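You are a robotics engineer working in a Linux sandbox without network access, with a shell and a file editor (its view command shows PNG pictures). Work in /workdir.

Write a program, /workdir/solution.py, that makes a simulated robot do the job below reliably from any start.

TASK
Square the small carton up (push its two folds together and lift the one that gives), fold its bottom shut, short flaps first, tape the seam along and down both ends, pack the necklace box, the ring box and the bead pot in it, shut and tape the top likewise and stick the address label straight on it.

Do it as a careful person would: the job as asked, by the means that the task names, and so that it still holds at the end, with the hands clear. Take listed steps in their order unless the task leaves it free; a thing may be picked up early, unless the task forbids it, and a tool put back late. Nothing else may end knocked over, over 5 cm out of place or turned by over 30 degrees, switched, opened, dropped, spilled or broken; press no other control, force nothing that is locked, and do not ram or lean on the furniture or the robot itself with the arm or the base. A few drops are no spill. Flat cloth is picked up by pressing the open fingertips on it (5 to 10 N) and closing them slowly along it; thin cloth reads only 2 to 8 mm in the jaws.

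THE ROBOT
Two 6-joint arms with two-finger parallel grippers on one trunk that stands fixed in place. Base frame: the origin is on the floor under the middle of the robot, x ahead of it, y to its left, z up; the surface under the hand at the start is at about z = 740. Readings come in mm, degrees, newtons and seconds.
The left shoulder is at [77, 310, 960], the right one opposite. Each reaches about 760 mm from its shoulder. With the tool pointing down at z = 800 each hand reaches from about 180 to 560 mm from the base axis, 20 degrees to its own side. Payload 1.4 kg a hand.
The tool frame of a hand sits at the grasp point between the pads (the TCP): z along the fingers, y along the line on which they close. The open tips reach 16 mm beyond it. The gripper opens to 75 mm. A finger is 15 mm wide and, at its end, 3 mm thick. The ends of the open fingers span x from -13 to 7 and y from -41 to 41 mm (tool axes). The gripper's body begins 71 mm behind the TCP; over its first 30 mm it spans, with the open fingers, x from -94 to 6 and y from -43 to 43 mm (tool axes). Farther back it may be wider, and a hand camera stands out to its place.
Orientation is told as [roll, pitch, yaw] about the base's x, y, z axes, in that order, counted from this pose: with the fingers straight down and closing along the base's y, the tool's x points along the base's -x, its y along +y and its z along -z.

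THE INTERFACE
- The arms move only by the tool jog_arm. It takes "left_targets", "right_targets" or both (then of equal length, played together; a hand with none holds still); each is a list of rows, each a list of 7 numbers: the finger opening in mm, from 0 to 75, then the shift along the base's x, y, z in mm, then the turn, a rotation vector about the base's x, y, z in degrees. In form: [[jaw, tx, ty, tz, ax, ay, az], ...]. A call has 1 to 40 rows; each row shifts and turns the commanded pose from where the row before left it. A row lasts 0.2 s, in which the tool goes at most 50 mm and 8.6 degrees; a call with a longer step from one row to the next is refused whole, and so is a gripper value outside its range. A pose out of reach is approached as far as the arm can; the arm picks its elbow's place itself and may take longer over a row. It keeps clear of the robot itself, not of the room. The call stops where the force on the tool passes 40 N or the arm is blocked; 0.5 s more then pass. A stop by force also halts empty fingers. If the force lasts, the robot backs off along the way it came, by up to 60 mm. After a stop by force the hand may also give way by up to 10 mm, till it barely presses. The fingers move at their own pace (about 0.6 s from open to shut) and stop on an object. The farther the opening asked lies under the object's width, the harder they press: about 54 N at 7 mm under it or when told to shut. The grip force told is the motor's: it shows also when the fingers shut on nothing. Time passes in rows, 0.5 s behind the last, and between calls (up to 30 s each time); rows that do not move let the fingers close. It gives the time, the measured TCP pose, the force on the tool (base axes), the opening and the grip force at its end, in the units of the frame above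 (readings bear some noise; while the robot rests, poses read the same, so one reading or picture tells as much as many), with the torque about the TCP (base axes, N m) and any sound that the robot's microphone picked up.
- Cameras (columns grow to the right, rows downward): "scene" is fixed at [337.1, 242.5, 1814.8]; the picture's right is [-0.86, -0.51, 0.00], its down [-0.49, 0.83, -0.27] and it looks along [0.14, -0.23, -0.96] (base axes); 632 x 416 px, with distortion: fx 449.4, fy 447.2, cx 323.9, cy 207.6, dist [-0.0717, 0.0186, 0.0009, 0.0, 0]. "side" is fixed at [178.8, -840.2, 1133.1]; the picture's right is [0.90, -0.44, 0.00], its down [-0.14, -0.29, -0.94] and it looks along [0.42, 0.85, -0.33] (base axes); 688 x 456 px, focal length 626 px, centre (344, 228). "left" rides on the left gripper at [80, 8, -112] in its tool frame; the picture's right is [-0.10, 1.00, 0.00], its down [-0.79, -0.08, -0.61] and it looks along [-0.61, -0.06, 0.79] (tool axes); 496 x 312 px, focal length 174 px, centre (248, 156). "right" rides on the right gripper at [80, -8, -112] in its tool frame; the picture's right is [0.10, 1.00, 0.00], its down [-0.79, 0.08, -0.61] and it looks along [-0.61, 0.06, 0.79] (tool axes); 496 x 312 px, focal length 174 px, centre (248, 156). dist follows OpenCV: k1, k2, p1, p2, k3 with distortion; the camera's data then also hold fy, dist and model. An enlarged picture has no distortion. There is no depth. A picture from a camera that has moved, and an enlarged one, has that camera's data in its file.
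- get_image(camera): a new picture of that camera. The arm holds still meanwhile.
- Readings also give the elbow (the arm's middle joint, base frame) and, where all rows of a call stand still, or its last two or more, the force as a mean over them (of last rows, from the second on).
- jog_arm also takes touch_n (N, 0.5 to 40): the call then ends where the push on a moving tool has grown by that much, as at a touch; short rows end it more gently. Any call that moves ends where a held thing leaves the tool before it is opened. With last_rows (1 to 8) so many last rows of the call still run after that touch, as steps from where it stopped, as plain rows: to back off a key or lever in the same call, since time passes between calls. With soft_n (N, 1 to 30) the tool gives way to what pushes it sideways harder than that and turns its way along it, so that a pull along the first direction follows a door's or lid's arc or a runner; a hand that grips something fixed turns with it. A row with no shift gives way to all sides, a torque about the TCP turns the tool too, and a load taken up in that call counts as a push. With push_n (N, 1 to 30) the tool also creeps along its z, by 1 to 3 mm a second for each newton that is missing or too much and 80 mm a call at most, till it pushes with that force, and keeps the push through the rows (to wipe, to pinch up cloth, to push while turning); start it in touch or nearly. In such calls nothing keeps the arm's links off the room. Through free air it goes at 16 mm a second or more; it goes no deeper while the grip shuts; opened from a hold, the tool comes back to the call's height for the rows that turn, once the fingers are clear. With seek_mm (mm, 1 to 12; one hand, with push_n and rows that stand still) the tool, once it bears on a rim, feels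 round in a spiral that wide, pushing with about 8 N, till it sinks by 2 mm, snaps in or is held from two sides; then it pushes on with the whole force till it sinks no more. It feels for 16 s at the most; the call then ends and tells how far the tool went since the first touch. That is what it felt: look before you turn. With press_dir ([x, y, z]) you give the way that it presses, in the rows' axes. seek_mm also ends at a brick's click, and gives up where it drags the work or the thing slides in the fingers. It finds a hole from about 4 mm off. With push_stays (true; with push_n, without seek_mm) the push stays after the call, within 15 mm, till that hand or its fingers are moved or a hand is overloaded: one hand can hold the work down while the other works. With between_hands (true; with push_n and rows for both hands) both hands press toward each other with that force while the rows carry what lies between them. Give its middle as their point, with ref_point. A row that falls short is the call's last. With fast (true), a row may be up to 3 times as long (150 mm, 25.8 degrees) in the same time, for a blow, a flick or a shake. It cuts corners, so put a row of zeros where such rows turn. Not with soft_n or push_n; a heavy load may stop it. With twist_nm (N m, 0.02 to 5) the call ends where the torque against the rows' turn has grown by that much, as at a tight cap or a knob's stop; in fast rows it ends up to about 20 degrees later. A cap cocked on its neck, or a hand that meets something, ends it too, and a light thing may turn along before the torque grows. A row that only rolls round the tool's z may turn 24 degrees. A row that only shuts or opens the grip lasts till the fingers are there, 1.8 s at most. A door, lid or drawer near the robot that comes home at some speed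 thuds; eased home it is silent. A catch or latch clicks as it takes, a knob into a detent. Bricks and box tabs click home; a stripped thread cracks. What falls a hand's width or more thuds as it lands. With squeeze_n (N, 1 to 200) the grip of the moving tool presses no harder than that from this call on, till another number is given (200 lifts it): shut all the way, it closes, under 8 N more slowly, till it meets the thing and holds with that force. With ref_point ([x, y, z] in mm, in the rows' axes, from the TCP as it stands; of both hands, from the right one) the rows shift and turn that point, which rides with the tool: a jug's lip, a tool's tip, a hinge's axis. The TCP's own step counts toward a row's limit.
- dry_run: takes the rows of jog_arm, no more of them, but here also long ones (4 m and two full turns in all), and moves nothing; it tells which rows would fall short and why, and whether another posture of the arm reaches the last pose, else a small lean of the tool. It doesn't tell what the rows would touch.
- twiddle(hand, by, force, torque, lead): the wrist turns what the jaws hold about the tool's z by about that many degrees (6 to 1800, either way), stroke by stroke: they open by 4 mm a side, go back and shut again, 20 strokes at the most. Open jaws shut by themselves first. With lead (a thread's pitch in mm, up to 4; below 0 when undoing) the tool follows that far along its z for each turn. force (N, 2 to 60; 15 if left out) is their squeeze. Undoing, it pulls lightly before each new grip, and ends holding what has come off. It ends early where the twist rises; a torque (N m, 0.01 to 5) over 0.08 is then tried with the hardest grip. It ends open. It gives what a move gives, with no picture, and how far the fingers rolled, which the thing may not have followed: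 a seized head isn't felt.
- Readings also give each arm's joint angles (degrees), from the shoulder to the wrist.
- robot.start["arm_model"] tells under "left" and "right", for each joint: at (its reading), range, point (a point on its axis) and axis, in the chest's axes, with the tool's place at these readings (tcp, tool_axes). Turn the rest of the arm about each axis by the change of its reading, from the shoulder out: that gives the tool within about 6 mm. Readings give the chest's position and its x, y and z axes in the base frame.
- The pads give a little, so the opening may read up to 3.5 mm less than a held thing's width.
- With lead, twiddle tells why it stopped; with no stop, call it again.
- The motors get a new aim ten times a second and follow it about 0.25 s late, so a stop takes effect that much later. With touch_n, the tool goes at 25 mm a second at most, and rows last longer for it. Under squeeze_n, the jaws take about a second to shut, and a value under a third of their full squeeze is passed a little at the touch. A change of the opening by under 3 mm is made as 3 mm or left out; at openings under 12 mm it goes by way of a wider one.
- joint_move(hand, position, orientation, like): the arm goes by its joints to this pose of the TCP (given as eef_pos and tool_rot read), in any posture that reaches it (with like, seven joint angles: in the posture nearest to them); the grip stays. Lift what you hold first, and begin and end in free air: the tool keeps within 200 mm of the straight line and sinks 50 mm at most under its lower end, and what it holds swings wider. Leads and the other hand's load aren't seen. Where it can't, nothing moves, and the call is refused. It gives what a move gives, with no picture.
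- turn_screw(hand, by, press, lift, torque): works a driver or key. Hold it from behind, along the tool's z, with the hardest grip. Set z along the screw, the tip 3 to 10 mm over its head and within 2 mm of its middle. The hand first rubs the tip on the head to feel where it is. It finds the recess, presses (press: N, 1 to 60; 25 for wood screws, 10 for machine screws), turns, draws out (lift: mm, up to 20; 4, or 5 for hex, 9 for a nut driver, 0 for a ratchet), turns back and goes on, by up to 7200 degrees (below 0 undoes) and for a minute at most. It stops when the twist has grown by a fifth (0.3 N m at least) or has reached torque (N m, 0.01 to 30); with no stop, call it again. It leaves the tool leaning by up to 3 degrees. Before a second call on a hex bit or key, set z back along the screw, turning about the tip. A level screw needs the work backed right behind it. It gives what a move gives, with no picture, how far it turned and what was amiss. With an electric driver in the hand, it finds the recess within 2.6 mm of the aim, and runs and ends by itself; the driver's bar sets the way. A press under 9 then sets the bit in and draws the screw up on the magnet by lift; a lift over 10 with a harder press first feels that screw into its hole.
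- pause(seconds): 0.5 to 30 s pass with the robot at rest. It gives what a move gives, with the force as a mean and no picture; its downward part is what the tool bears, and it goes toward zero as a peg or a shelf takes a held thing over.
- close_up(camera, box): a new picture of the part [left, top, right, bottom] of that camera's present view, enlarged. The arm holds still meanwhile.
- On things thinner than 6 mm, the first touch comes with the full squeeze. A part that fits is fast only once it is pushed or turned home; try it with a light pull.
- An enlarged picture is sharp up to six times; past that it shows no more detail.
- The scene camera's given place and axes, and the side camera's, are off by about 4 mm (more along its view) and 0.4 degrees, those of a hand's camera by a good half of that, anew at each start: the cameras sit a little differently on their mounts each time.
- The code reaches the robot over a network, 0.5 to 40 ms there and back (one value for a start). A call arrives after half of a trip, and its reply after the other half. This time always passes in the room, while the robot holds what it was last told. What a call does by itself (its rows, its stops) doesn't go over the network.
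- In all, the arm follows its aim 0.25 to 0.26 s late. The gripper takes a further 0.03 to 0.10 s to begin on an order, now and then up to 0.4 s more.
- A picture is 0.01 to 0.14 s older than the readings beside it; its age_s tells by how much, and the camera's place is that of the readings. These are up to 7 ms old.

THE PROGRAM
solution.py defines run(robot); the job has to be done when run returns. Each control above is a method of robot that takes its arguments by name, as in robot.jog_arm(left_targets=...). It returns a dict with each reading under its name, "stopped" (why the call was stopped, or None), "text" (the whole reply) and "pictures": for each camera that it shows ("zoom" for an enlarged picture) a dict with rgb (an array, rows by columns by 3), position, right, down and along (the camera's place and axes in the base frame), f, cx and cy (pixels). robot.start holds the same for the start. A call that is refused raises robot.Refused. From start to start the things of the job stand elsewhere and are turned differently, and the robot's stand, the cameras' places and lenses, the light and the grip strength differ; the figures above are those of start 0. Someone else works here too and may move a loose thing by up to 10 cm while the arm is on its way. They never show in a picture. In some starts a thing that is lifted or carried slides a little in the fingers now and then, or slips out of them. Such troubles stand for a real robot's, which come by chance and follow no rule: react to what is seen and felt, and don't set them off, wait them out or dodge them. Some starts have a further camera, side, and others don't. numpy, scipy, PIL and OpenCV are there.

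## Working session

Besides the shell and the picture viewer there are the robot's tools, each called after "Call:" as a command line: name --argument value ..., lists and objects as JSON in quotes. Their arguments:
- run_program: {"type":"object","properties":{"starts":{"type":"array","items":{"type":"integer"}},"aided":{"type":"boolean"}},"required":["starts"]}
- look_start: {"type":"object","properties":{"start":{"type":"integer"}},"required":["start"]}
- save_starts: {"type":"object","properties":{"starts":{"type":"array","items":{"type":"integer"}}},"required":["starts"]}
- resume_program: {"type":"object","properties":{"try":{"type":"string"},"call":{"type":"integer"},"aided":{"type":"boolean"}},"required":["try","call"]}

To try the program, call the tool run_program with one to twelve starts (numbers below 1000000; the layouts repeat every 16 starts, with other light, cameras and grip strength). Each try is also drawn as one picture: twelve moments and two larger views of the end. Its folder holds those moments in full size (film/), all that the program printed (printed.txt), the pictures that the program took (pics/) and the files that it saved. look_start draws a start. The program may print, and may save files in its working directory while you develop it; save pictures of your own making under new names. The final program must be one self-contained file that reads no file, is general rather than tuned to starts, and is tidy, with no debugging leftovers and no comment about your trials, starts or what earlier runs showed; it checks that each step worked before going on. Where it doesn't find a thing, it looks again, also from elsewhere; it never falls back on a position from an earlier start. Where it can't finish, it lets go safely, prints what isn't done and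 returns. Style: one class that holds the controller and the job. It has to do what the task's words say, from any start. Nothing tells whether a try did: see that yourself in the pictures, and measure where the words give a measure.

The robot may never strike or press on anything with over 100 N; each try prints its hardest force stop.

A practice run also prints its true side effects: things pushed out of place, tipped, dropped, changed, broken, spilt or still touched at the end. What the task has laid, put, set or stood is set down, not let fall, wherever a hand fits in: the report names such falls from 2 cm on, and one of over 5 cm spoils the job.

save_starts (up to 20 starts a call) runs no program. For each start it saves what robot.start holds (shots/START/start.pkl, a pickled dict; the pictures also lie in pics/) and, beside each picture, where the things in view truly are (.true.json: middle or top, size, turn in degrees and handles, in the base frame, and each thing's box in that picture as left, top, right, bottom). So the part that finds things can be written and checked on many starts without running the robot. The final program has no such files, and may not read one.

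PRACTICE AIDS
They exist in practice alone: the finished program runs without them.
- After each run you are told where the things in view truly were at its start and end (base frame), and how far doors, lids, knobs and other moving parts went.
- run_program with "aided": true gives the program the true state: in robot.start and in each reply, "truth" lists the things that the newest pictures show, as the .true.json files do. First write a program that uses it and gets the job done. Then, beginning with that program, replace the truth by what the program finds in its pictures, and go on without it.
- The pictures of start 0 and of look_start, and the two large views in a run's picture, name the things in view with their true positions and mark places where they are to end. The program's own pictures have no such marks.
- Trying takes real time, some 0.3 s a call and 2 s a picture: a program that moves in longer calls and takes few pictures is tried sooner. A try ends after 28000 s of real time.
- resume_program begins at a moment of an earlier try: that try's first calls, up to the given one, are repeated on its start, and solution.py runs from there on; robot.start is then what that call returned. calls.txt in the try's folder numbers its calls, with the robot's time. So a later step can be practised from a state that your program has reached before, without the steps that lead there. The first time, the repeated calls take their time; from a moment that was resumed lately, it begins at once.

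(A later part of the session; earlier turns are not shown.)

```bash
cd /workdir; cat src/00_head.py src/06_things.py
```

```text
"""Squares a carton up, shuts and tapes its bottom, packs it, shuts and tapes its top and labels it.

Units are mm, degrees and newtons, in the robot's base frame as the scene camera sees it.
"""
import re
from collections import Counter, namedtuple
from functools import partial
from itertools import product

import cv2
import numpy as np
from scipy.optimize import least_squares
from scipy.spatial.transform import Rotation

X, Y, Z = np.eye(3)
NONE = np.zeros(3)
TABLE = 740.0
DOWN = np.diag([-1.0, 1.0, -1.0])           # tool axes with the fingers straight down
TIP = np.array([0.0, 0.0, 16.0])            # the fingertips in the tool's frame
TIPS = np.array(list(product((-8, 7), (-3, 3), (16,))), float)     # their corners, when they are shut
NIB = np.array([-8.0, -37.5, 16.0])         # the corner of an open finger that catches the flat carton's fold
LENS = np.array([80.0, 0.0, -112.0])        # a hand's camera in the tool's frame
SIDE = {"left": 1, "right": -1}
OTHER = {"left": "right", "right": "left"}

# The arms: link lengths, joint ranges and joint stiffness (N m / rad).
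UPPER, FORE, LINK = 264.0, np.hypot(245, 60), 74.0
BEND = np.degrees(np.arctan2(60, 245))
HAND = np.array([44.0, 0.0, 166.3])
RANGE = np.array([[-148, 173], [-88, 118], [2, 175], [-88, 88], [2, 178], [-118, 118]], float)
STIFF = np.array([80.0, 80.0, 80.0, 10.0, 10.0, 10.0])
LAG = 105.0         # how far a command may lie beyond the tool without the arm's being taken for blocked
# How far an arm may differ from its readings: six joint zeros, its base's place and its camera's place.
SKEW_SPREAD = np.array([0.7, 0.4, 0.5, 2.5, 1.5, 3.0, 15, 12, 4, 2.5, 2.5, 2.5])

# Where a hand is wanted: TCP, tool axes, opening, and the force and the torque about the TCP that it exerts.
Way = namedtuple("Way", "p R jaw force torque")
# A block: its middle, its axes and half of its size.
Block = namedtuple("Block", "p R half")
# A picture: the camera, three colour maps (logarithms, 0 on the table top) and where the robot hides nothing.
View = namedtuple("View", "p R f centre red yellow light free")

TRUNK = Block(np.zeros(3), np.eye(3), np.array([182.0, 600, 892]))          # what the robot keeps its hands out of
BULK = np.array([(0, 0, 16), *product((6, -94), (-43, 43), (-71, -101)), *product((-14, -74), (-30, 30), (-195,)),
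                 *product((80,), (-15, 15), (-112,))], float)               # the hand's outermost points


class Trouble(Exception):
    """A step has failed."""


# -------------------------------------------------------------------- geometry

def vec(*values):
    return np.array(values, float)


def norm(v):
    return np.linalg.norm(v, axis=-1)


def unit(v):
    return v / norm(v)


def sin(degrees):
    return np.sin(np.radians(degrees))


def cos(degrees):
    return np.cos(np.radians(degrees))


def heading(v):
    return np.degrees(np.arctan2(v[1], v[0]))


def level(degrees):
    """The level direction with this heading."""
    return vec(cos(degrees), sin(degrees), 0)


def nearest(angle, to, period=360):
    return to + (angle - to + period / 2) % period - period / 2


def turn(axis, degrees=1.0):
    """The matrix of a turn about an axis, or of a rotation vector in degrees."""
    return cv2.Rodrigues(np.radians(np.asarray(axis, float) * degrees))[0]


def turn_vector(R):
    return np.degrees(Rotation.from_matrix(R).as_rotvec())


def axes(z, x):
    """Tool axes with the fingers along z and the camera's side towards x."""
    z = unit(z)
    x = unit(x - z * (x @ z))
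    return np.column_stack([x, np.cross(z, x), z])


def grid(xs, ys, zs):
    return np.array(list(product(xs, ys, zs)), float)


def grown(points, by):
    return (points[:, None] + grid(*[(-by, by)] * 3)).reshape(-1, 3)


def corners(block, grow=0.0):
    return block.p + (grid(*[(-1, 1)] * 3) * (block.half + grow)) @ block.R.T


def around(points, yaw):
    """The upright block, turned by yaw, that holds some points."""
    R = turn(Z, yaw)
    low, high = (points @ R).min(axis=0), (points @ R).max(axis=0)
    return Block(R @ (low + high) / 2, R, (high - low) / 2)


def outside(points, block):
    """How far the nearest of some points lies outside a block (below 0: inside)."""
    beyond = np.abs((points - block.p) @ block.R) - block.half
    return (norm(np.maximum(beyond, 0)) + np.minimum(beyond.max(axis=1), 0)).min()


# -------------------------------------------------------------------- the arms

def joints_for(hand, p, R):
    """The joint angles for a tool pose."""
    side = SIDE[hand]
    wrist = p - R @ HAND - vec(60, 300 * side, 960)
    swing = heading(wrist)
    local = turn(Z, -swing) @ R
    pitch = np.degrees(np.arctan2(-local[2, 2], local[0, 2]))
    yaw = np.degrees(np.arcsin(np.clip(local[1, 2], -1, 1)))
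    rest = (turn(Y, pitch) @ turn(Z, yaw)).T @ local
    roll = np.degrees(np.arctan2(rest[2, 1], rest[1, 1]))
    out, up = np.hypot(*wrist[:2]) - 20 - LINK * cos(pitch), wrist[2] + LINK * sin(pitch)
    elbow = np.degrees(np.arccos(np.clip((out ** 2 + up ** 2 - UPPER ** 2 - FORE ** 2) / (2 * UPPER * FORE), -1, 1)))
    shoulder = np.degrees(np.arctan2(out, up) - np.arctan2(FORE * sin(elbow), UPPER + FORE * cos(elbow)))
    return vec(-side * swing, shoulder, elbow + BEND, pitch - (shoulder + elbow + BEND - 90), 90 + side * yaw, -side * roll)


def chain(hand, q):
    """Points on the six joints' axes, those axes, the TCP and the tool axes at some joint angles."""
    side = SIDE[hand]
    base, R1 = vec(60, 300 * side, 960), turn(Z, -side * q[0])
    shoulder = base + R1 @ vec(20, 0, 0)
    elbow = shoulder + R1 @ turn(Y, q[1]) @ vec(0, 0, UPPER)
    R3 = R1 @ turn(Y, q[1] + q[2] - 90)
    fourth = elbow + R3 @ vec(245, 0, 60)
    R4 = R3 @ turn(Y, q[3])
    wrist = fourth + R4 @ vec(LINK, 0, 0)
    R = R4 @ turn(Z, side * (q[4] - 90)) @ turn(X, -side * q[5]) @ turn(Y, 90)
    points = np.array([base, shoulder, elbow, fourth, wrist, wrist])
    hinges = np.array([-side * Z, R1[:, 1], R1[:, 1], R1[:, 1], side * R4[:, 2], -side * R[:, 2]])
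    return points, hinges, wrist + R @ HAND, R


def leeway(hand, q):
    """About how many degrees a posture keeps from the joints' ends, a stretched elbow and the robot's trunk."""
    points, _, p, R = chain(hand, q)
    trunk = min(outside(p + BULK @ R.T, TRUNK), outside(points[3:5], TRUNK) - 30)
    return min((q - RANGE[:, 0]).min(), (RANGE[:, 1] - q).min(), (q[2] - BEND - 12) / 2, trunk / 2.5)


def spine(hand, q):
    """Points along the middle of an arm, from the shoulder into the hand."""
    points, _, p, R = chain(hand, q)
    knots = [*points[1:5], p + R @ vec(0, 0, -86)]
    return np.vstack([np.linspace(a, b, count) for a, b, count in zip(knots, knots[1:], (8, 12, 4, 5))])


def hand_parts(jaw):
    """The fingers, the gripper's body, its motor and the camera as convex parts in the tool's frame."""
    sections = ((-8, 16, 3), (-25, -5, 7), (-60, -35, 15), (-100, -52, 24), (-94, -71, 24))
    fingers = [np.vstack([grid((7, x / 2, x), (s * jaw / 2, s * (jaw / 2 + thick)), (z,)) for x, z, thick in sections])
               for s in (1, -1)]
    return fingers + [grid(range(-94, 7, 20), (-43, -14, 14, 43), (-71, -101)), grid((-14, -74), (-30, 30), (-130, -166, -195)),
                      grid((10, 40, 68, 92), (-20, 20), (-100, -124))]


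def wrist_motor(hand, p, R):
    """Points of the motor that stands out from the wrist at a tool pose."""
    wrist = p - R @ HAND
    aside = level(heading(wrist - vec(60, 300 * SIDE[hand], 0)) + 90)
    out = unit(np.cross(R[:, 2], aside))
    return wrist + grid((50, 100), (-27, 27), (-27, 27)) @ np.array([out, aside, np.cross(out, aside)])


def touch(point, R, jaw=0.0, push=NONE, at=TIP):
    """The way that brings the tool's point `at` to a point and pushes there."""
    lever = R @ at
    return Way(point - lever, R, jaw, np.asarray(push, float), np.cross(lever, push) / 1000)


def grasp_axes(side, tilt=0.0, lean=0.0):
    """Tool axes for a grip from above with the camera on a side; a tilt takes the hand away from that side."""
    R = axes(-Z, side)
    return turn(R[:, 0], lean) @ turn(R[:, 1], tilt) @ R


def carried(way, pose, goal):
    """The way that goes along with a thing from one pose on the table to another."""
    T = turn(Z, goal[2] - pose[2])
    return way._replace(p=vec(*goal[:2], 0) + T @ (way.p - vec(*pose[:2], 0)), R=T @ way.R)


def between(a, b, share):
    R = turn(turn_vector(b.R @ a.R.T), share) @ a.R
    return Way(a.p + (b.p - a.p) * share, R, b.jaw, a.force + (b.force - a.force) * share,
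               a.torque + (b.torque - a.torque) * share)


# -------------------------------------------------------------------- the things
# A thing's pose begins with x, y and yaw; its shape is a list of convex parts.

def placed(parts, x, y, yaw):
    return [part @ turn(Z, yaw).T + vec(x, y, TABLE) for part in parts]


def disc(x, y, radius, heights):
    return np.array([vec(x, y, z) + radius * level(a) for a in range(0, 360, 15) for z in heights])


def rigid(*parts):
    return lambda pose: placed(parts, *pose[:3])


def tipping(axis, *parts):
    """The shape of a thing that may have fallen over about an axis; its pose ends with the angle of that."""
    def shape(pose):
        tipped = [part @ turn(axis, pose[3]).T for part in parts]
        block = around(np.vstack(tipped), 0)
        return placed([part - block.p + Z * block.half for part in tipped], *pose[:3])

    return shape


def size_of(name, pose):
    return np.ptp(np.vstack(KINDS[name].shape((0, 0, 0, *pose[3:]))), axis=0)


def period_of(name, pose):
    return 180 if name in GOODS and pose[3] else KINDS[name].period


def panel(x0, z0, x1, z1, half):
    return np.vstack([grid((x,), (-half, half), (z - 1.7, z + 1.7)) for x, z in ((x0, z0), (x1, z1))])


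def carton(pose):
    """The opened carton: the middle of its walls (x, y, yaw of the seam), its tilt about the seam, how far its walls
    are off square, and how far its flaps are folded in: the upper ones (left, right, near, far), all lower ones."""
    x, y, yaw, tilt, skewed, *upper, lower = pose
    parts = []
    for out, (half, reach, hinge), angle in zip((-X, X, -Y, Y), ((72, 101.7, 47),) * 2 + ((102, 71.7, 50.5),) * 2, upper):
        along = np.cross(Z, out) * half
        for knots in ([(0, -hinge), (0, hinge)], *([(0, end * hinge), (70 * sin(a), end * (hinge + 70 * cos(a)))]
                                                   for end, a in ((1, angle), (-1, lower)))):
            parts.append(np.array([out * (reach - inward) + Z * z for inward, z in knots])[:, None]
                         + grid((-1, 1), (-1.7, 1.7), (-1.2, 1.2)) @ np.array([along, out, Z]))
    form = turn(X, -tilt) @ np.array([[1, -sin(skewed), 0], [0, cos(skewed), 0], [0, 0, 1]])
    parts = np.reshape(parts, (12, 16, 3)) @ form.T
    return placed(parts - Z * parts[..., 2].min(), x, y, yaw)


def carton_edges(view, pose):
    """The pixels at which a view shows the edges of the standing carton's walls and flaps."""
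    sheets = []
    for (wall, upper, lower), angle in zip(np.reshape(carton(pose), (4, 3, 2, 2, 4, 3)).mean(axis=4), pose[5:9]):
        foot = wall[0] if pose[9] else lower[1]
        sheets += [((wall[1, 0], *foot, wall[1, 1]), False), ((upper[0, 0], *upper[1], upper[0, 1]), bool(angle > 25))]
    canvas = np.zeros(view.light.shape, np.uint8)
    for points, closed in sorted(sheets, key=lambda sheet: np.mean(sheet[0], axis=0)[2]):
        outline = np.round((project(view, np.array(points)) - 0.5) * 16).astype(np.int32)
        cv2.fillConvexPoly(canvas, outline, 0, cv2.LINE_8, 4)
        cv2.polylines(canvas, [outline], closed, 1, 3, cv2.LINE_8, 4)
    return canvas > 0


def drum(x, z, radius, ys):
    return disc(x, z, radius, ys)[:, [0, 2, 1]]


# The tape gun's frame lies in the roller: x forward, y along the roller, z up as it is used.
# Its parts from one side to the other: the hub, the loose tape, the roller, the handle, the roll, the hub again and the steel plate.
GUN = (drum(-103.5, 57.3, 37.7, (-27.5,)), np.vstack([grid((x,), (-24, 24), (z,)) for x, z in ((-55, 81), (-12, -6))]),
       drum(0, 0, 13, (-25, 25)), grid((-293, -164), (-15, 15), (19, 41)), drum(-103.5, 57.3, 54.5, (-27, 24)), drum(-103.5, 57.3, 37.7, (24.5,)),
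       np.vstack([grid((x,), (26, 29), zs) for x, zs in ((-183, (20, 70)), (-90, (14, 70)), (8, (-10, 5)))]))


def gun_frame(pose, up=0.0):
    """The frame of the gun that is up above the table; its pose ends with its roll and its pitch, both 0 if it lies on its plate."""
    G = turn(Z, pose[2]) @ turn(Y, pose[4]) @ turn(X, pose[3] - 90)
    return vec(*pose[:2] - G[:2] @ vec(-142, 0, 52), TABLE + up - (np.vstack(GUN) @ G[2]).min()), G


def gun(pose):
    roller, G = gun_frame(pose)
    return [roller + part @ G.T for part in GUN]


def ramp(values, low, high):
    return np.clip((values - low) / (high - low), 0, 1)


def table_colour(view):
    return (np.hypot(view.red, view.yellow) < 0.075) & (np.abs(view.light) < 0.45)


def card_colour(view):
    return ramp(view.yellow, 0.11, 0.18) * ramp(view.red, 0.1, 0.16) * ramp(view.red, 1.0, 0.8)


def label_colour(view):
    white = ramp(view.light, 0.1, 0.22).astype(np.float32)
    return cv2.morphologyEx(white, cv2.MORPH_CLOSE, cv2.getStructuringElement(cv2.MORPH_ELLIPSE, (7, 7)))


def gun_colour(view):
    """The gun's handle and hub are red, and its tape is brown."""
    return np.maximum(ramp(view.red - np.maximum(view.yellow, 0), 0.2, 0.3), 0.4 * ramp(np.minimum(view.red, view.yellow + 0.05), 0.17, 0.27))


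def pot_colour(view):
    """The pot's lid is pale, and the beads in it are pink."""
    pink = view.red - view.yellow
    return (1 - card_colour(view)) * np.maximum.reduce([
        ramp(view.light, 0.25, 0.35), ramp(pink, 0.035, 0.065) * ramp(view.light, -0.8, -0.6), ramp(pink, -0.02, 0.03) * ramp(view.red, 0.1, 0.16)])


# For each thing: its shape, how much a pixel looks like it, after how many degrees it looks the same again,
# the ends of its pose in all the ways that it may rest, and the shades of its parts.
# The flat carton's pose is the middle of the wall that lies on the table, heading for the fold that has to come up.
Kind = namedtuple("Kind", "shape colour period rests shades", defaults=([()], None))
KINDS = {
    "tape gun": Kind(gun, gun_colour, 360, [(0, 0), (180, -5), (90, -6), (-90, -20)], (1, 0.4, 0.4, 1, 0.4, 1, 0)),
    "flat carton": Kind(rigid(panel(-97.5, 1.7, 99, 1.7, 121), panel(99, 1.7, 237, 6.5, 116.5), panel(-97, 5.5, 41, 10.5, 116.5),
                              panel(41, 11, 237.5, 11, 121), panel(-100, 3, 240, 9, 50)), card_colour, 180),
    "carton": Kind(carton, card_colour, 180),
    "feeder": Kind(rigid(grid((-60, 60), (-60, 60), (0, 73))),
                   lambda view: np.maximum(ramp(view.light, -0.45, -0.65), 0.8 * label_colour(view)), 90),
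    "label": Kind(rigid(grid((-45, 45), (-30, 30), (75,))), label_colour, 180),
    "necklace box": Kind(tipping(X, grid((-70, 70), (-22, 22), (0, 26))),
                         lambda view: ramp(view.yellow - view.red, 0.1, 0.18) * ramp(view.yellow, 0.14, 0.22), 180, [(0,), (90,)]),
    "ring box": Kind(tipping(Y, grid((-25, 25), (-25, 25), (0, 36))),
                     lambda view: np.maximum(ramp(view.yellow, -0.06, -0.14) * ramp(view.light, -0.2, -0.4),
                                             ramp(view.light, -0.7, -0.9)), 90, [(0,), (90,)]),
    "bead pot": Kind(tipping(Y, disc(0, 0, 24, (50, 55)), disc(0, 0, 22, (0, 36))), pot_colour, 15, [(0,), (90,)]),
}
# Grips on the gun's handle: the hand's slant, its camera's side (1: towards the roll) and the place along the gun.
TAPING_GRIP = 17, 1, -192
GUN_GRIPS = (25, -1, -208), TAPING_GRIP, (38, -1, -202), (10, -1, -222), (0, 1, -196), (-20, 1, -210)
GUN_ROUTE = vec(440, -440, 90, 0, 22), vec(440, -440, 180, 0, 22)        # its poses while it is turned round for taping
# For each roll of a fallen gun, the rolls and pitches from which it settles a quarter turn nearer to lying on its plate.
RIGHTING = {180: ((270, -8), (262, -8)), 90: ((20, 0), (30, 0), (40, 0)), -90: ((-20, 0), (-30, 0), (-40, 0))}
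LABEL_ROOM = grid((-48, 48), (-33, 33), (45, 80))   # what the hands have to keep out of at the label on its feeder
LABEL_HEIGHT = TABLE + 75
FIXED = ("feeder", "label", "tape gun")
# How each of the goods goes into the carton: its place along and across the seam, the side of the hand's camera,
# the hand's tilt and lean, and how deep and how far off its middle it is gripped.
Stow = namedtuple("Stow", "along across side tilt lean depth offset")
GOODS = {"necklace box": Stow(-10, 30, -1, 3, 10, 12, 0), "ring box": Stow(39, -26, 1, 10, -5, 13, 14),
         "bead pot": Stow(-21, -26, -1, 10, -5, 14, 0)}
# The table, the part of it where the instructions stand, and the robot's stand.
ROOM = [Block(vec(1000, 0, 0), np.eye(3), vec(780, 2000, TABLE)), Block(vec(1020, -200, TABLE), np.eye(3), vec(300, 450, 280)),
        Block(vec(0, 0, 460), np.eye(3), vec(110, 400, 480))]
# The upper flaps in the order of folding: where the carton's pose holds their angle, and from which angle on they count as folded.
FLAPS = {"right": (6, 46), "left": (5, 46), "far": (8, 26), "near": (7, 26)}
# Where the carton stands (x, y, the yaw of its seam) to have its bottom and its top folded, to be taped, and to be rolled over.
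FOLDING = vec(465, -175, -54), vec(484, -192, -56)
TAPING = vec(442, -104, -37)
LYING = vec(480, -160, -65)        # where it is best stood up from
ROLLING = vec(432, -192, -54), vec(425, -212, -54), vec(430, -235, -54)
WORK = np.vstack([disc(*place[:2], share * radius, (TABLE + 8,))                  # the part of the table that all this takes
                  for place, radius in ((TAPING, 175), (FOLDING[1], 130), (ROLLING[1], 150)) for share in (0.3, 0.55, 0.8, 1)])
HANDOVER = np.vstack([disc(385, 45, radius, (TABLE + 8,)) for radius in (20, 50, 80, 105)])         # the part that both hands reach
```

```bash
cd /workdir; cat src/60_tape.py
```

```text
    # ---------------------------------------------------------------- the tape gun
    # A grip is the tool's pose in the gun's frame.

    @staticmethod
    def gun_grip(slant, side, along, roll=0, lean=0):
        """A grip from above across the handle; if the gun is rolled off its plate, the fingers keep behind that."""
        T = turn(X, -roll - lean)
        return (vec(along - 22 * bool(roll), 0, 30) + T @ Y * (9 * (not roll) - 0.45 * abs(lean)),
                T @ axes(vec(sin(slant), cos(slant), 0), side * X))

    @staticmethod
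    def gun_way(grip, roller, G, push=NONE, weight=4.7, jaw=0.0):
        """The way that brings the gun's frame to a pose, bears its weight and pushes with the roller."""
        p = roller + G @ grip[0]
        torque = np.cross(roller - p, push) + np.cross(roller + G @ vec(-130, 0, 45) - p, weight * Z)
        return Way(p, G @ grip[1], jaw, push + weight * Z, torque / 1000)

    def gun_ease(self, grip, pose):
        """How easily the gun is taken up or laid down with a grip."""
        way = self.gun_way(grip, *gun_frame(pose), jaw=55)
        if self.hand_points("right", *way[:3])[:, 2].min() < TABLE:
            return -1
        return self.ease("right", [way._replace(p=way.p + by) for by in (NONE, 70 * Z, -60 * way.R[:, 2])], self.others("tape gun"))

    def gun_ready(self, pose, need=4):
        """Whether the gun would lie out of the carton's way, and so that it can be taken up for taping."""
        return not pose[3] and pose[1] < -482 - 7 * need and self.gun_ease(self.gun_grip(*TAPING_GRIP), pose) > need

    def ready_place(self, home):
        """Such a pose that is near the gun's own place."""
        changes = sorted(map(np.array, product((0, -25, -50, 25), range(-175, 51, 25), range(-90, 91, 5), (0,), (0,))), key=norm)
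        return next((home + change for change in changes if self.gun_ready(home + change, 9)), home)

    def lift_gun(self, plan):
        """Grip the gun and lift it; plan(pose) gives the grip and where it is to go. Gives its pose and that goal."""
        def way(pose):
            grip, goal = plan(pose)
            return self.gun_way(grip, *gun_frame(pose), weight=0, jaw=55), goal

        goal = self.pick("right", "tape gun", way)
        pose = self.taken["right"][1]
        self.gun_home = pose.copy() if self.gun_home is None else self.gun_home
        (roller, G), (p, R) = gun_frame(pose), self.pose("right")
        lean = nearest(heading((R[:, 1] @ G)[1:]), 0, 90)           # the handle settles flat between the pads
        self.grip = (p - roller) @ G, turn(X, -lean) @ G.T @ R
        self.held["right"] = (np.vstack([part[::1 + len(part) // 20] for part in GUN[2:5]]) - self.grip[0]) @ self.grip[1]
        pose[3] += lean * (abs(lean) > 8)
        self.go("right", self.gun_way(self.grip, *gun_frame(pose, 30)), speed=60)
        return pose, goal

    def carry_gun(self, *poses):
        """Carry the heavy gun close over the table through some poses, unless something is in the way."""
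        poses = np.array(poses)
        poses[:, 2] = nearest(poses[:, 2], 140 if self.grip[1][0, 0] > 0 else -40)       # the turn that the wrist can make
        line = [pose for a, b in zip(poses, poses[1:]) for pose in np.linspace(a, b, int(norm((b - a) / (40, 40, 8, 8, 8))) + 2)[1:]]
        *via, goal = [self.gun_way(self.grip, *gun_frame(pose, 30)) for pose in line or poses]
        self.travel("right", goal, via=via)

    def lay_gun(self, *poses):
        """Carry the gun through some poses and let go of it in the last one."""
        pose = poses[-1]
        self.carry_gun(*poses)
        self.go("right", self.gun_way(self.grip, *gun_frame(pose, 10)), speed=60)
        self.go("right", self.gun_way(self.grip, *gun_frame(pose), weight=1), speed=25, rest=1)
        self.let_go("right", 55)
        self.know("tape gun", (*pose[:3], *min(KINDS["tape gun"].rests, key=lambda rest: abs(nearest(rest[0] - pose[3], 0)))))
        self.go("right", self.shifted("right", -60 * self.way["right"].R[:, 2]), speed=80)

    def move_gun(self, place):
        """Lay the gun down in the pose that place(home) gives, or turned as far towards it as the wrist allows.

        One that has fallen is first rolled back, a quarter turn at a time."""
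        def goals(pose):
            if not pose[3]:
                goal = place(pose if self.gun_home is None else self.gun_home)
                return [goal + vec(0, 0, short, 0, 0) for short in sorted(range(-160, 181, 20), key=abs)]
            places = sorted(grid((430, 490, 550), (-480, -540, -600), pose[2] + np.arange(-160, 181, 20)), key=lambda at: norm(at - pose[:3]))
            return [vec(*at, *end) for end in RIGHTING[pose[3]] for at in places if self.vacant("tape gun", (*at, *end), 50)]

        def plan(pose):
            options = goals(pose)
            for lean, need in product((0, 15, -15, 30, -30), (7, 2)):
                styles = [style for style in GUN_GRIPS if self.gun_ease(self.gun_grip(*style, pose[3], lean), pose) > need]
                for goal, style in product(options, styles):
                    if self.gun_ease(self.gun_grip(*style, pose[3]), goal) > need:
                        return self.gun_grip(*style, pose[3], lean), goal
            raise Trouble("the tape gun is out of reach")

        self.lay_gun(*self.lift_gun(plan))

    def take_gun(self):
        """Take the gun up as it is held for taping; gives where it lay."""
        def plan(pose):
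            if not self.gun_ready(pose, 1):
                raise Trouble("the tape gun has been moved")
            return self.gun_grip(*TAPING_GRIP), None

        return self.lift_gun(plan)[0]

    def tape_seam(self):
        """Lay the tape up the right end, along the seam and down the left end, while the left hand holds the carton."""
        middle, seam, across = self.rim(), *self.frame()[1:]
        aside = 0.0

        def roller(along, up, pitch, push=0.0, down=0.0):
            G = np.column_stack([seam * cos(pitch) - Z * sin(pitch), across, seam * sin(pitch) + Z * cos(pitch)])
            return self.gun_way(self.grip, middle + seam * along + across * aside + Z * up, G, seam * push - Z * down)

        def run(*step, left=None, speed=40):
            """Move the gun; gives where the roller has got to, and steers it back to the seam."""
            nonlocal aside
            self.move(left, roller(*step), speed=speed, rest=1)
            p, R = self.pose("right")
            along, off, up = (p - R @ self.grip[1].T @ self.grip[0] - middle) @ np.column_stack([seam, across, Z])
            aside = np.clip(aside - 0.4 * off, -10, 10); self.note_tape(f'{vec(*step)} {aside:.1f}', vec(along, off, up))
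            return along, up

        def hold(up, jaw, down=0.0, brace=0.0, off=0.0, lean=0.0):
            R = turn(seam, -lean) @ axes(seam * sin(41) - Z * cos(41), -seam)
            return touch(middle + seam * 10 + across * off + Z * up, R, jaw, seam * brace - Z * down)

        def beside(up, down=0.0, brace=0.0):
            R = turn(seam, -44) @ turn(across, -28) @ turn(Z, -21) @ axes(-Z, -seam)
            return touch(middle - seam * 28 + across * 52 + Z * up, R, 0, seam * brace - Z * down)

        self.travel("left", hold(85, 75, off=11, lean=14))
        route = [self.take_gun(), *GUN_ROUTE]
        self.carry_gun(*route, vec(*(middle + seam * 207)[:2], heading(seam) + 270, 0, 90))
        self.approach(hold(85, 75, off=11, lean=14), roller(155, -46, 92))
        self.go("left", [hold(59, 75, off=11, lean=14), hold(59, 75, lean=14), hold(46, 75),      # one finger outside each flap
                         hold(20, 75, 6), hold(12, 50, 8), hold(0, 40, 15)], speed=50, rest=2)
        run(135, -46, 92)
        run(122, -46, 92)
        run(115.5, -46, 92, speed=25)
        run(115.5, -46, 92, -5, left=hold(0, 40, 15, 2))
        wall = run(115.5, -18, 90, -5, -1)[0]
        for up, push in ((-11, 3.5), (-5, 3), *((up, 2.5) for up in range(0, 33, 4))):
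            reached = run(wall, up, 88, -push, -1, left=hold(0, 40, 15, 0.4 * push))[0]
            if reached < wall - 16:
                break
        aside = 0.0
        run(min(reached, wall - 20), 12, 88, -1, 4, left=hold(0, 40, 15, 1))
        run(60, 12, 88, -1, 8)
        self.go("left", [hold(0, 40), hold(30, 40), beside(30)], speed=100)
        self.go("left", [beside(5), beside(0, 14)], speed=40, rest=1)
        for along, pitch in ((30, 79), (0, 70), (-30, 59), (-55, 50)):
            run(along, 12, pitch, -1, 9)
        reached, top = run(-74, 12, 36, -1, 7)
        for along in range(-82, -140, -5):
            reached, up = run(along, 12, 36, -1, 6 if reached > -92 else 4.5)
            if up < top - 9:
                break
        aside = 0.0
        run(-115.5, -12, 36, 1.5, 1)
        run(-115.5, -14, 36, 6.5, 1, left=beside(0, 14, -2.5))
        run(-115.5, -29, 38, 6.5, 1)
        run(-115.5, -44, 42, 6.5, 1)
        run(-115.5, -44, 55, 5, 1)
        run(-115.5, -44, 55, left=beside(0, 14))
        run(-145, -44, 55)
        self.go("left", [beside(0), beside(40)], speed=100)
        self.expect(left=90, right=90, near=90, far=90)
        self.park("left")
        self.carry_gun(route[-1])
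        self.lay_gun(*route[::-1])

    def tape(self):
        """Tape the seam that is up, and look whether the tape lies along all of it and down both ends."""
        self.tape_seam()
        self.park("right")
        self.measure()
        middle, seam, across = self.rim(), *self.frame()[1:]

        def taped(view, line):
            """Tape is redder than the card beside it, or brighter where it shines."""
            sheet = line[:, None] + across * vec(-56, -48, -8, 0, 8, 48, 56)[:, None]
            red, light = (np.median(tone[:, 2:5], axis=1) - np.median(tone[:, (0, 1, 5, 6)], axis=1)
                          for tone in (sample(view, view.red, sheet), sample(view, view.light, sheet)))
            log('tape', ((red + 0.25 * np.maximum(light, 0)) * 100).round().astype(int))
            return (red + 0.25 * np.maximum(light, 0) < 0.03).sum() < 2

        whole = taped(self.overview(middle, 330), middle + seam * np.arange(-96, 97, 8)[:, None])
        for hand, side in SIDE.items():
            edge = middle - side * seam * 104
            view = self.look_at(hand, edge - Z * 30, 200, lambda way: 3 * side * (way.p + way.R @ LENS) @ seam, heights=(15, 25, 35, 45))
            whole &= taped(view, edge - Z * np.arange(9, 31, 3)[:, None])
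            self.park(hand)
        if not whole:
            raise Trouble("the tape doesn't cover the seam and both ends")
        self.seams += 1
```

```bash
cd /workdir; cat src/10_motion.py src/80_job.py
```

```text
class Packer:
    def __init__(self, robot):
        self.robot = robot
        self.read = dict(robot.start)
        self.scene = robot.start["pictures"]["scene"]
        self.skew = {hand: np.zeros(12) for hand in SIDE}
        self.held = {hand: np.zeros((0, 3)) for hand in SIDE}       # points of what a hand carries, in its frame
        self.poses, self.things = {}, {}                            # what stands on the table, and blocks around it
        self.taken = {}                                             # for a hand: what it carries, from where, and the way there
        self.gun_home = self.grip = self.pinch = None               # where the tape gun lay; how it and the label are held
        self.rolling = None                                         # the place for rolling the carton over
        self.former = None                                          # the carton's pose before the last step
        self.surveyed, self.seams, self.packed, self.labelled = False, 0, {}, False        # how far the job has got
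        self.creased = set()                                        # the flaps that have been bent, each with its end's number
        self.top = None                                             # the table top's outline
        self.tints = {}                                             # the table top's colour in each camera
        self.asked, self.way = {}, {}                               # the pose asked of each arm, and what it is meant to give
        self.adrift = set()                                         # the arms whose asked pose is only roughly known
        for hand in SIDE:
            self.take_over(hand, min(75.0, self.read[hand + "_width"]))

    # ---------------------------------------------------------------- moving

    def call(self, name, **arguments):
        reply = getattr(self.robot, name)(**arguments)
        self.read.update(reply)
        return reply

    def reading(self, hand):
        turned = Rotation.from_euler("xyz", self.read[hand + "_tool_rot"], degrees=True).as_matrix()
        return np.array(self.read[hand + "_eef_pos"], float), turned @ DOWN

    def place(self, hand, q):
        """Where the tool truly is when the motors read these angles."""
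        p, R = chain(hand, q + self.skew[hand][:6])[2:]
        return p + self.skew[hand][6:9], R

    def joints(self, hand, way):
        """The motors' angles that truly bring the tool to a way."""
        return joints_for(hand, way.p - self.skew[hand][6:9], way.R) - self.skew[hand][:6]

    def pose(self, hand):
        return self.place(hand, joints_for(hand, *self.reading(hand)))

    def tip(self, hand, at=TIP):
        p, R = self.pose(hand)
        return p + R @ at

    def width(self, hand):
        return self.read[hand + "_width"]

    def strayed(self, hand):
        """Whether something keeps the hand from its way."""
        return norm(self.pose(hand)[0] - self.way[hand].p) > 35

    def take_over(self, hand, jaw):
        """Go on from where the hand is, as the robot does after a stop."""
        self.asked[hand] = self.reading(hand)
        self.way[hand] = Way(*self.pose(hand), jaw, NONE, NONE)
        self.adrift.update(SIDE)

    def anchor(self, hand):
        """Rows only shift the asked pose, so name it outright once the hand is in free air again."""
        p, R = self.asked[hand]
        self.call("joint_move", hand=hand, position=p.tolist(), like=list(self.read[hand + "_joint angles"]),
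                  orientation=Rotation.from_matrix(R @ DOWN).as_euler("xyz", degrees=True).tolist())
        self.adrift.remove(hand)

    def command(self, hand, way):
        """The pose to ask of the soft arm so that it comes to lie, and to push, as the way says."""
        q = self.joints(hand, way)
        points, hinges, p, _ = chain(hand, q)
        give = np.degrees((np.cross(hinges, p - points) @ way.force / 1000 + hinges @ way.torque) / STIFF)
        q = q + give * LAG / max(norm(chain(hand, q + give)[2] - p), LAG)
        wanted = chain(hand, q)[2]
        low, high = np.maximum(RANGE[:, 0] + 1.5, vec(-180, -180, BEND + 6, -180, -180, -180)), RANGE[:, 1] - 1.5
        for _ in range(3):                  # at a joint's end the others make up for the place
            if (q >= low).all() and (q <= high).all():
                break
            q = np.clip(q, low, high)
            points, hinges, p, _ = chain(hand, q)
            slopes = np.radians(np.cross(hinges, p - points)).T * ((q > low) & (q < high))
            q = q + np.linalg.solve(slopes.T @ slopes + np.diag([1.0, 1, 1, 4, 4, 4]), slopes.T @ (wanted - p))
        return chain(hand, np.clip(q, low, high))[2:]

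    def move(self, left=None, right=None, speed=200.0, spin=40.0, rest=0, **options):
        """Take the hands through their ways together, on straight lines."""
        plans = {hand: [ways] if isinstance(ways, Way) else list(ways)
                 for hand, ways in (("left", left), ("right", right)) if ways is not None}
        stations = {hand: [(self.way[hand], self.asked[hand])] for hand in plans}
        for k in range(max(map(len, plans.values()))):
            legs = {hand: (stations[hand][-1][0], plans[hand][min(k, len(plans[hand]) - 1)]) for hand in plans}
            seconds = max(max(norm(b.p - a.p) / speed, norm(turn_vector(b.R @ a.R.T)) / spin,
                              norm(self.command(hand, b)[0] - self.command(hand, a)[0]) / speed)
                          for hand, (a, b) in legs.items())
            count = max(1, int(np.ceil(seconds / 0.2 - 1e-6)))
            for step in range(1, count + 1):
                self.add_station(stations, {hand: between(*legs[hand], step / count) for hand in plans})
        for line in stations.values():
            line += line[-1:] * rest
        for first in range(0, len(next(iter(stations.values()))) - 1, 40):
            self.play({hand: line[first:first + 41] for hand, line in stations.items()}, options)

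    def go(self, hand, ways, **options):
        self.move(**{hand: ways}, **options)

    def add_station(self, stations, ways):
        """Append one step for each hand, cut into as many rows as the robot's limits ask for."""
        goals = {hand: self.command(hand, way) for hand, way in ways.items()}
        starts = {hand: stations[hand][-1][1] for hand in ways}
        steps = {hand: (goals[hand][0] - starts[hand][0], turn_vector(goals[hand][1] @ starts[hand][1].T)) for hand in ways}
        count = int(max(max(norm(shift) / 49, norm(twist) / 8.5) for shift, twist in steps.values())) + 1
        for hand, (shift, twist) in steps.items():
            p, R = starts[hand]
            stations[hand] += [(ways[hand], (p + shift * k / count, turn(twist, k / count) @ R)) for k in range(1, count + 1)]

    def play(self, stations, options):
        rows = {hand + "_targets": [[float(way.jaw), *map(float, p - p0), *map(float, turn_vector(R @ R0.T))]
                                    for (_, (p0, R0)), (way, (p, R)) in zip(line, line[1:])]
                for hand, line in stations.items()}
        reply = self.call("jog_arm", **rows, **options)
        short = re.search(r"out of reach[^\n]*?row (\d+)", reply["text"])
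        for hand, line in stations.items():
            self.way[hand], self.asked[hand] = line[min(int(short.group(1)), len(line) - 1) if short else -1]
            if reply["stopped"]:
                self.take_over(hand, self.way[hand].jaw)
        if reply["stopped"] or short:
            raise Trouble(f"an arm was stopped ({reply['stopped'] or 'out of reach'})")

    def shifted(self, hand, by=NONE, **changes):
        """The hand's present way, shifted and without its push."""
        return self.way[hand]._replace(**{"p": self.way[hand].p + by, "force": NONE, "torque": NONE, **changes})

    def settle(self, hand, way, at=TIP, within=1.5):
        """Go to a way through free air, and make up for what the joints' friction leaves over."""
        aim = way
        for _ in range(3):
            self.go(hand, aim, speed=100, rest=1)
            miss = way.p + way.R @ at - self.tip(hand, at)
            if norm(miss) < within or norm(miss) > 15:
                break
            aim = aim._replace(p=aim.p + miss)
        return aim.p - way.p

    # ---------------------------------------------------------------- finding a path

    def hand_points(self, hand, p, R, jaw):
        return np.vstack([p + np.vstack([*hand_parts(jaw), self.held[hand]]) @ R.T, wrist_motor(hand, p, R)])

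    def room(self, hand, q, jaw):
        """How far a posture keeps from each obstacle, less the distance that is wanted there."""
        other, way = OTHER[hand], self.way[OTHER[hand]]
        p, R = self.place(hand, q)
        points, theirs = np.vstack([self.hand_points(hand, p, R, jaw), p + TIPS @ R.T]), self.hand_points(other, *way[:3])
        arm, their_arm = spine(hand, q), spine(other, self.joints(other, way))
        return vec(*[min(outside(points, block) - 22, outside(arm[14:], block) - 55)
                     for block in sum(self.things.values(), ROOM)],
                   norm(arm[:, None] - their_arm).min() - 165, norm(points[:, None] - theirs).min() - 40,
                   norm(points[:, None] - their_arm).min() - 70, norm(theirs[:, None] - arm).min() - 70,
                   norm(points[:, None] - arm[:14]).min() - 70, 3 * leeway(hand, q) - 9)

    def fits(self, hand, way):
        return self.room(hand, self.joints(hand, way), way.jaw).min() > 0

    def others(self, *names):
        return [other for other in self.things if other not in names]

    def gap(self, points, names):
        """How far some points keep from the named things."""
        return min([outside(points, block) for name in names for block in self.things.get(name, ())] + [100])

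    def ease(self, hand, ways, names=()):
        """The least leeway of the arm, or the least gap between the hand and the named things, in some ways."""
        return min(min(leeway(hand, self.joints(hand, way)), self.gap(self.hand_points(hand, *way[:3]), names)) for way in ways)

    def reaching(self, hand, points, R):
        """Tool axes that are tilted outwards just enough to reach all of some points with the fingertips."""
        across = np.cross(unit((points[0] - vec(60, 300 * SIDE[hand], 0)) * vec(1, 1, 0)), Z)
        tilted = [turn(across, tilt) @ R for tilt in range(0, 46, 3)]
        return max(tilted, key=lambda R: min(self.ease(hand, [touch(point, R) for point in points]), 7))

    def path(self, hand, goal, upright, via):
        """Ways that lead to a goal around all obstacles: those given, or others that turn the joints evenly."""
        start = self.way[hand]
        ends = [self.joints(hand, way) for way in (start, goal)]
        if leeway(hand, ends[1]) < 0:
            raise Trouble(f"the {hand} arm can't reach its goal")
        jaw = max(start.jaw, goal.jaw) if not len(self.held[hand]) else self.width(hand)
        least = [np.minimum(self.room(hand, q, jaw), 0) - 3 for q in ends]

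        def postures(knots, step):
            return [q for a, b in zip(knots, knots[1:]) for q in np.linspace(a, b, int(np.abs(b - a).max() / step) + 2)[1:]]

        def clear(q, slack):
            R = self.place(hand, q)[1]
            if upright and (R @ start.R.T)[2, 2] < cos(35):
                return False
            wanted = np.minimum(*[np.minimum(low + 0.8 * np.abs(q - end).max(), 0) for low, end in zip(least, ends)])
            wanted[:-1] = np.minimum(wanted[:-1], -slack)
            return (self.room(hand, q, jaw) >= wanted).all()

        def raised(way, height, aside=NONE):
            inward = unit((vec(60, 300 * SIDE[hand], 0) - way.p) * vec(1, 1, 0))
            return self.joints(hand, way._replace(p=way.p + aside + Z * height + inward * 0.4 * max(height - 80, 0)))

        if via and all(clear(self.joints(hand, way), 9) for way in via):
            return via
        if via: log('via blocked')
        random = np.random.default_rng(0)
        routes = [[]] + [[raised(start, a), raised(goal, b)] for a, b in product((0, 50, 110, 160, 210), repeat=2)]
        routes += [[raised(start, a, 60 * level(bearing)), raised(goal, b, 60 * level(bearing) * (b > 100))]
                   for a, b, bearing in product((80, 160, 220), (0, 50, 160), range(0, 360, 60))]
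        routes += [[(ends[0] + ends[1]) / 2 + random.normal(size=6) * vec(15, 25, 25, 30, 25, 10) * (1 + k / 400)] for k in range(600)]
        routes += [[end + random.normal(size=6) * vec(15, 20, 20, 25, 20, 10) for end in ends] for _ in range(900)]
        routes = [[ends[0], *route, ends[1]] for route in routes]
        routes.sort(key=lambda knots: norm(np.diff(knots, axis=0) * vec(2, 2, 2, 1, 1, 0.5)).sum())
        for slack, knots in product((0, 9), routes):
            if all(clear(q, slack) for part in (knots[1:-1], postures(knots, 15), postures(knots, 3)) for q in part):
                places = [self.place(hand, q) for q in postures(knots, 8)]
                return [between(start, goal, (k + 1) / len(places))._replace(p=p, R=R) for k, (p, R) in enumerate(places[:-1])]
        raise Trouble(f"no free path for the {hand} arm")

    def travel(self, hand, goal, upright=False, via=()):
        """Go to a way through free air; upright keeps the hand's load level."""
        self.go(hand, [*self.path(hand, goal, upright, via), goal], speed=240, spin=42)
        if self.strayed(hand):
            raise Trouble(f"the {hand} hand is caught on something")
        if hand in self.adrift:
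            self.anchor(hand)

    def approach(self, left, right):
        """Bring both hands to their ways, one after the other."""
        goals = {"left": left, "right": right}
        first = max(SIDE, key=lambda hand: self.room(hand, self.joints(hand, goals[hand]), goals[hand].jaw)[-6:-2].min())
        if self.room(first, self.joints(first, goals[first]), goals[first].jaw)[-6:-2].min() < -20:
            self.park(OTHER[first])
        for hand in (first, OTHER[first]):
            self.travel(hand, goals[hand])
        self.confirm()

    def park(self, *hands):
        """Take hands out of the work's and the scene camera's way."""
        for hand in hands:
            side = SIDE[hand]
            way = touch(vec(230, 540 * side, 990), turn(Z, 50 * side) @ turn(Y, -20) @ DOWN, 0 if len(self.held[hand]) else 75)
            if norm(way.p - self.way[hand].p) > 10:
                self.travel(hand, way)


    # ---------------------------------------------------------------- the job

    def stands_at(self, place):
        off = self.poses["carton"][:3] - place
        share = 1.5 if any(place is folding for folding in FOLDING) else 1
        return norm(off[:2]) < 13 * share and abs(off[2]) < 5 * share

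    def next_step(self):
        """What the state of the work asks for next, and the method that does it; None when all is done."""
        if not self.surveyed:
            return "find all things", self.survey
        for name in (*GOODS, "tape gun"):
            if name not in self.poses and name not in self.packed:
                return f"find the {name}", partial(self.recover, name)
        if self.poses["tape gun"][3]:
            return "turn the fallen tape gun back", partial(self.move_gun, self.ready_place)
        if self.seams < 2 and not self.gun_ready(self.poses["tape gun"]):
            return "lay the tape gun ready", partial(self.move_gun, self.ready_place)
        if "carton" not in self.poses:
            return "square the carton up", self.square_up
        (tilt, skewed, lower), flaps = self.poses["carton"][[3, 4, 9]].round(), self.unfolded()
        end, folding = ("top", FOLDING[1]) if self.seams else ("bottom", FOLDING[0])
        waiting = [name for name in GOODS if name not in self.packed]
        if not lower and self.in_the_way(WORK):
            return "put the goods aside", partial(self.clear_away, WORK)
        if tilt and skewed > 28:
            return "square the carton up", self.reopen
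        if tilt or not (self.seams or len(flaps) < 4 or self.stands_at(folding)):
            return f"stand the carton with its {end} up", self.stand
        if self.seams == 2:
            off = self.poses["tape gun"] - self.gun_home
            if not self.labelled:
                return "stick the label on", self.stick_label
            if norm(off[:2]) > 25 or abs(nearest(off[2], 0)) > 15:
                return "put the tape gun back", partial(self.move_gun, lambda home: home)
            return None
        if self.seams and not lower:
            place, what, action = self.rolling, "roll the carton over", self.roll_over
        elif self.seams and waiting:
            place, what, action = folding, f"pack the {waiting[0]}", partial(self.pack, waiting[0])
        elif flaps:
            fold = self.fold_short if flaps[0] in SIDE else self.fold_long
            place, what, action = folding, f"fold the {end}'s {flaps[0]} flap", partial(fold, flaps[0])
        else:
            place, what, action = TAPING, f"tape the {end}", self.tape
        return (what, action) if self.stands_at(place) else (f"slide the carton to where it can {what}", partial(self.slide, place))

    def review(self):
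        """Park the hands and look where the loose things are now."""
        self.park(*sorted(SIDE, key=lambda hand: -self.way[hand].p[2]))
        if "carton" in self.poses:
            self.measure()
        view = self.overview()
        for name in (*GOODS, "tape gun"):
            for within in (0, 150) if name in self.poses else ():
                pose, misfit = self.locate(name, [view], self.poses[name], within, turns=None if name in GOODS else 45)
                if misfit < 0.35:
                    if norm((pose - self.poses[name])[:2]) > 8:
                        self.know(name, pose); log('moved', name, pose, misfit)
                    break

    def back_off(self):
        """After a failure: draw the hands back from what they touch, and put down what they still carry."""
        for hand in SIDE:
            self.go(hand, self.shifted(hand), rest=8)
            if self.strayed(hand):
                self.go(hand, self.shifted(hand, self.pose(hand)[0] - self.way[hand].p), speed=80)
            if not len(self.held[hand]) or hand in self.taken and self.width(hand) < 12:
                self.let_go(hand, min(max(self.way[hand].jaw, self.width(hand) + 20), 75))
            for step in [-self.way[hand].R[:, 2] * 50] * (hand not in self.taken) + [Z * 30] * 7:
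                way = self.shifted(hand, step)
                if self.gap(self.hand_points(hand, *self.way[hand][:3]), self.things) < 15 and self.ease(hand, [way]) > 2:
                    self.go(hand, way, speed=80)
        for hand, (name, pose, way) in list(self.taken.items()):
            if name == "tape gun":
                self.lay_gun(pose)
            else:
                self.set_down(hand, name, pose, way)

    def attempt(self, action):
        """Do something; gives whether it went without trouble."""
        try:
            action()
            return True
        except (Trouble, self.robot.Refused) as trouble:
            print(f"trouble: {trouble}")
            return False

    def insist(self, action, remedy=lambda: None):
        """Try something up to three times, with a remedy after each failure; gives whether it worked."""
        for _ in range(3):
            if self.attempt(action):
                return True
            self.attempt(remedy)
        return False

    def work(self):
        """Do step after step and look at the result of each; one that fails is begun anew, up to three times."""
        tries = Counter()
        while step := self.next_step():
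            what, action = step
            tries[what] += 1
            if tries[what] > 4:
                break
            self.former = self.poses.get("carton")
            if not self.attempt(action):
                self.insist(self.back_off)
            if self.surveyed and not self.insist(self.review, self.back_off):
                break
        self.attempt(partial(self.park, *SIDE))
        print(f"Not done: {what}, and all that follows it." if step else "The carton is packed, taped and labelled.")
```

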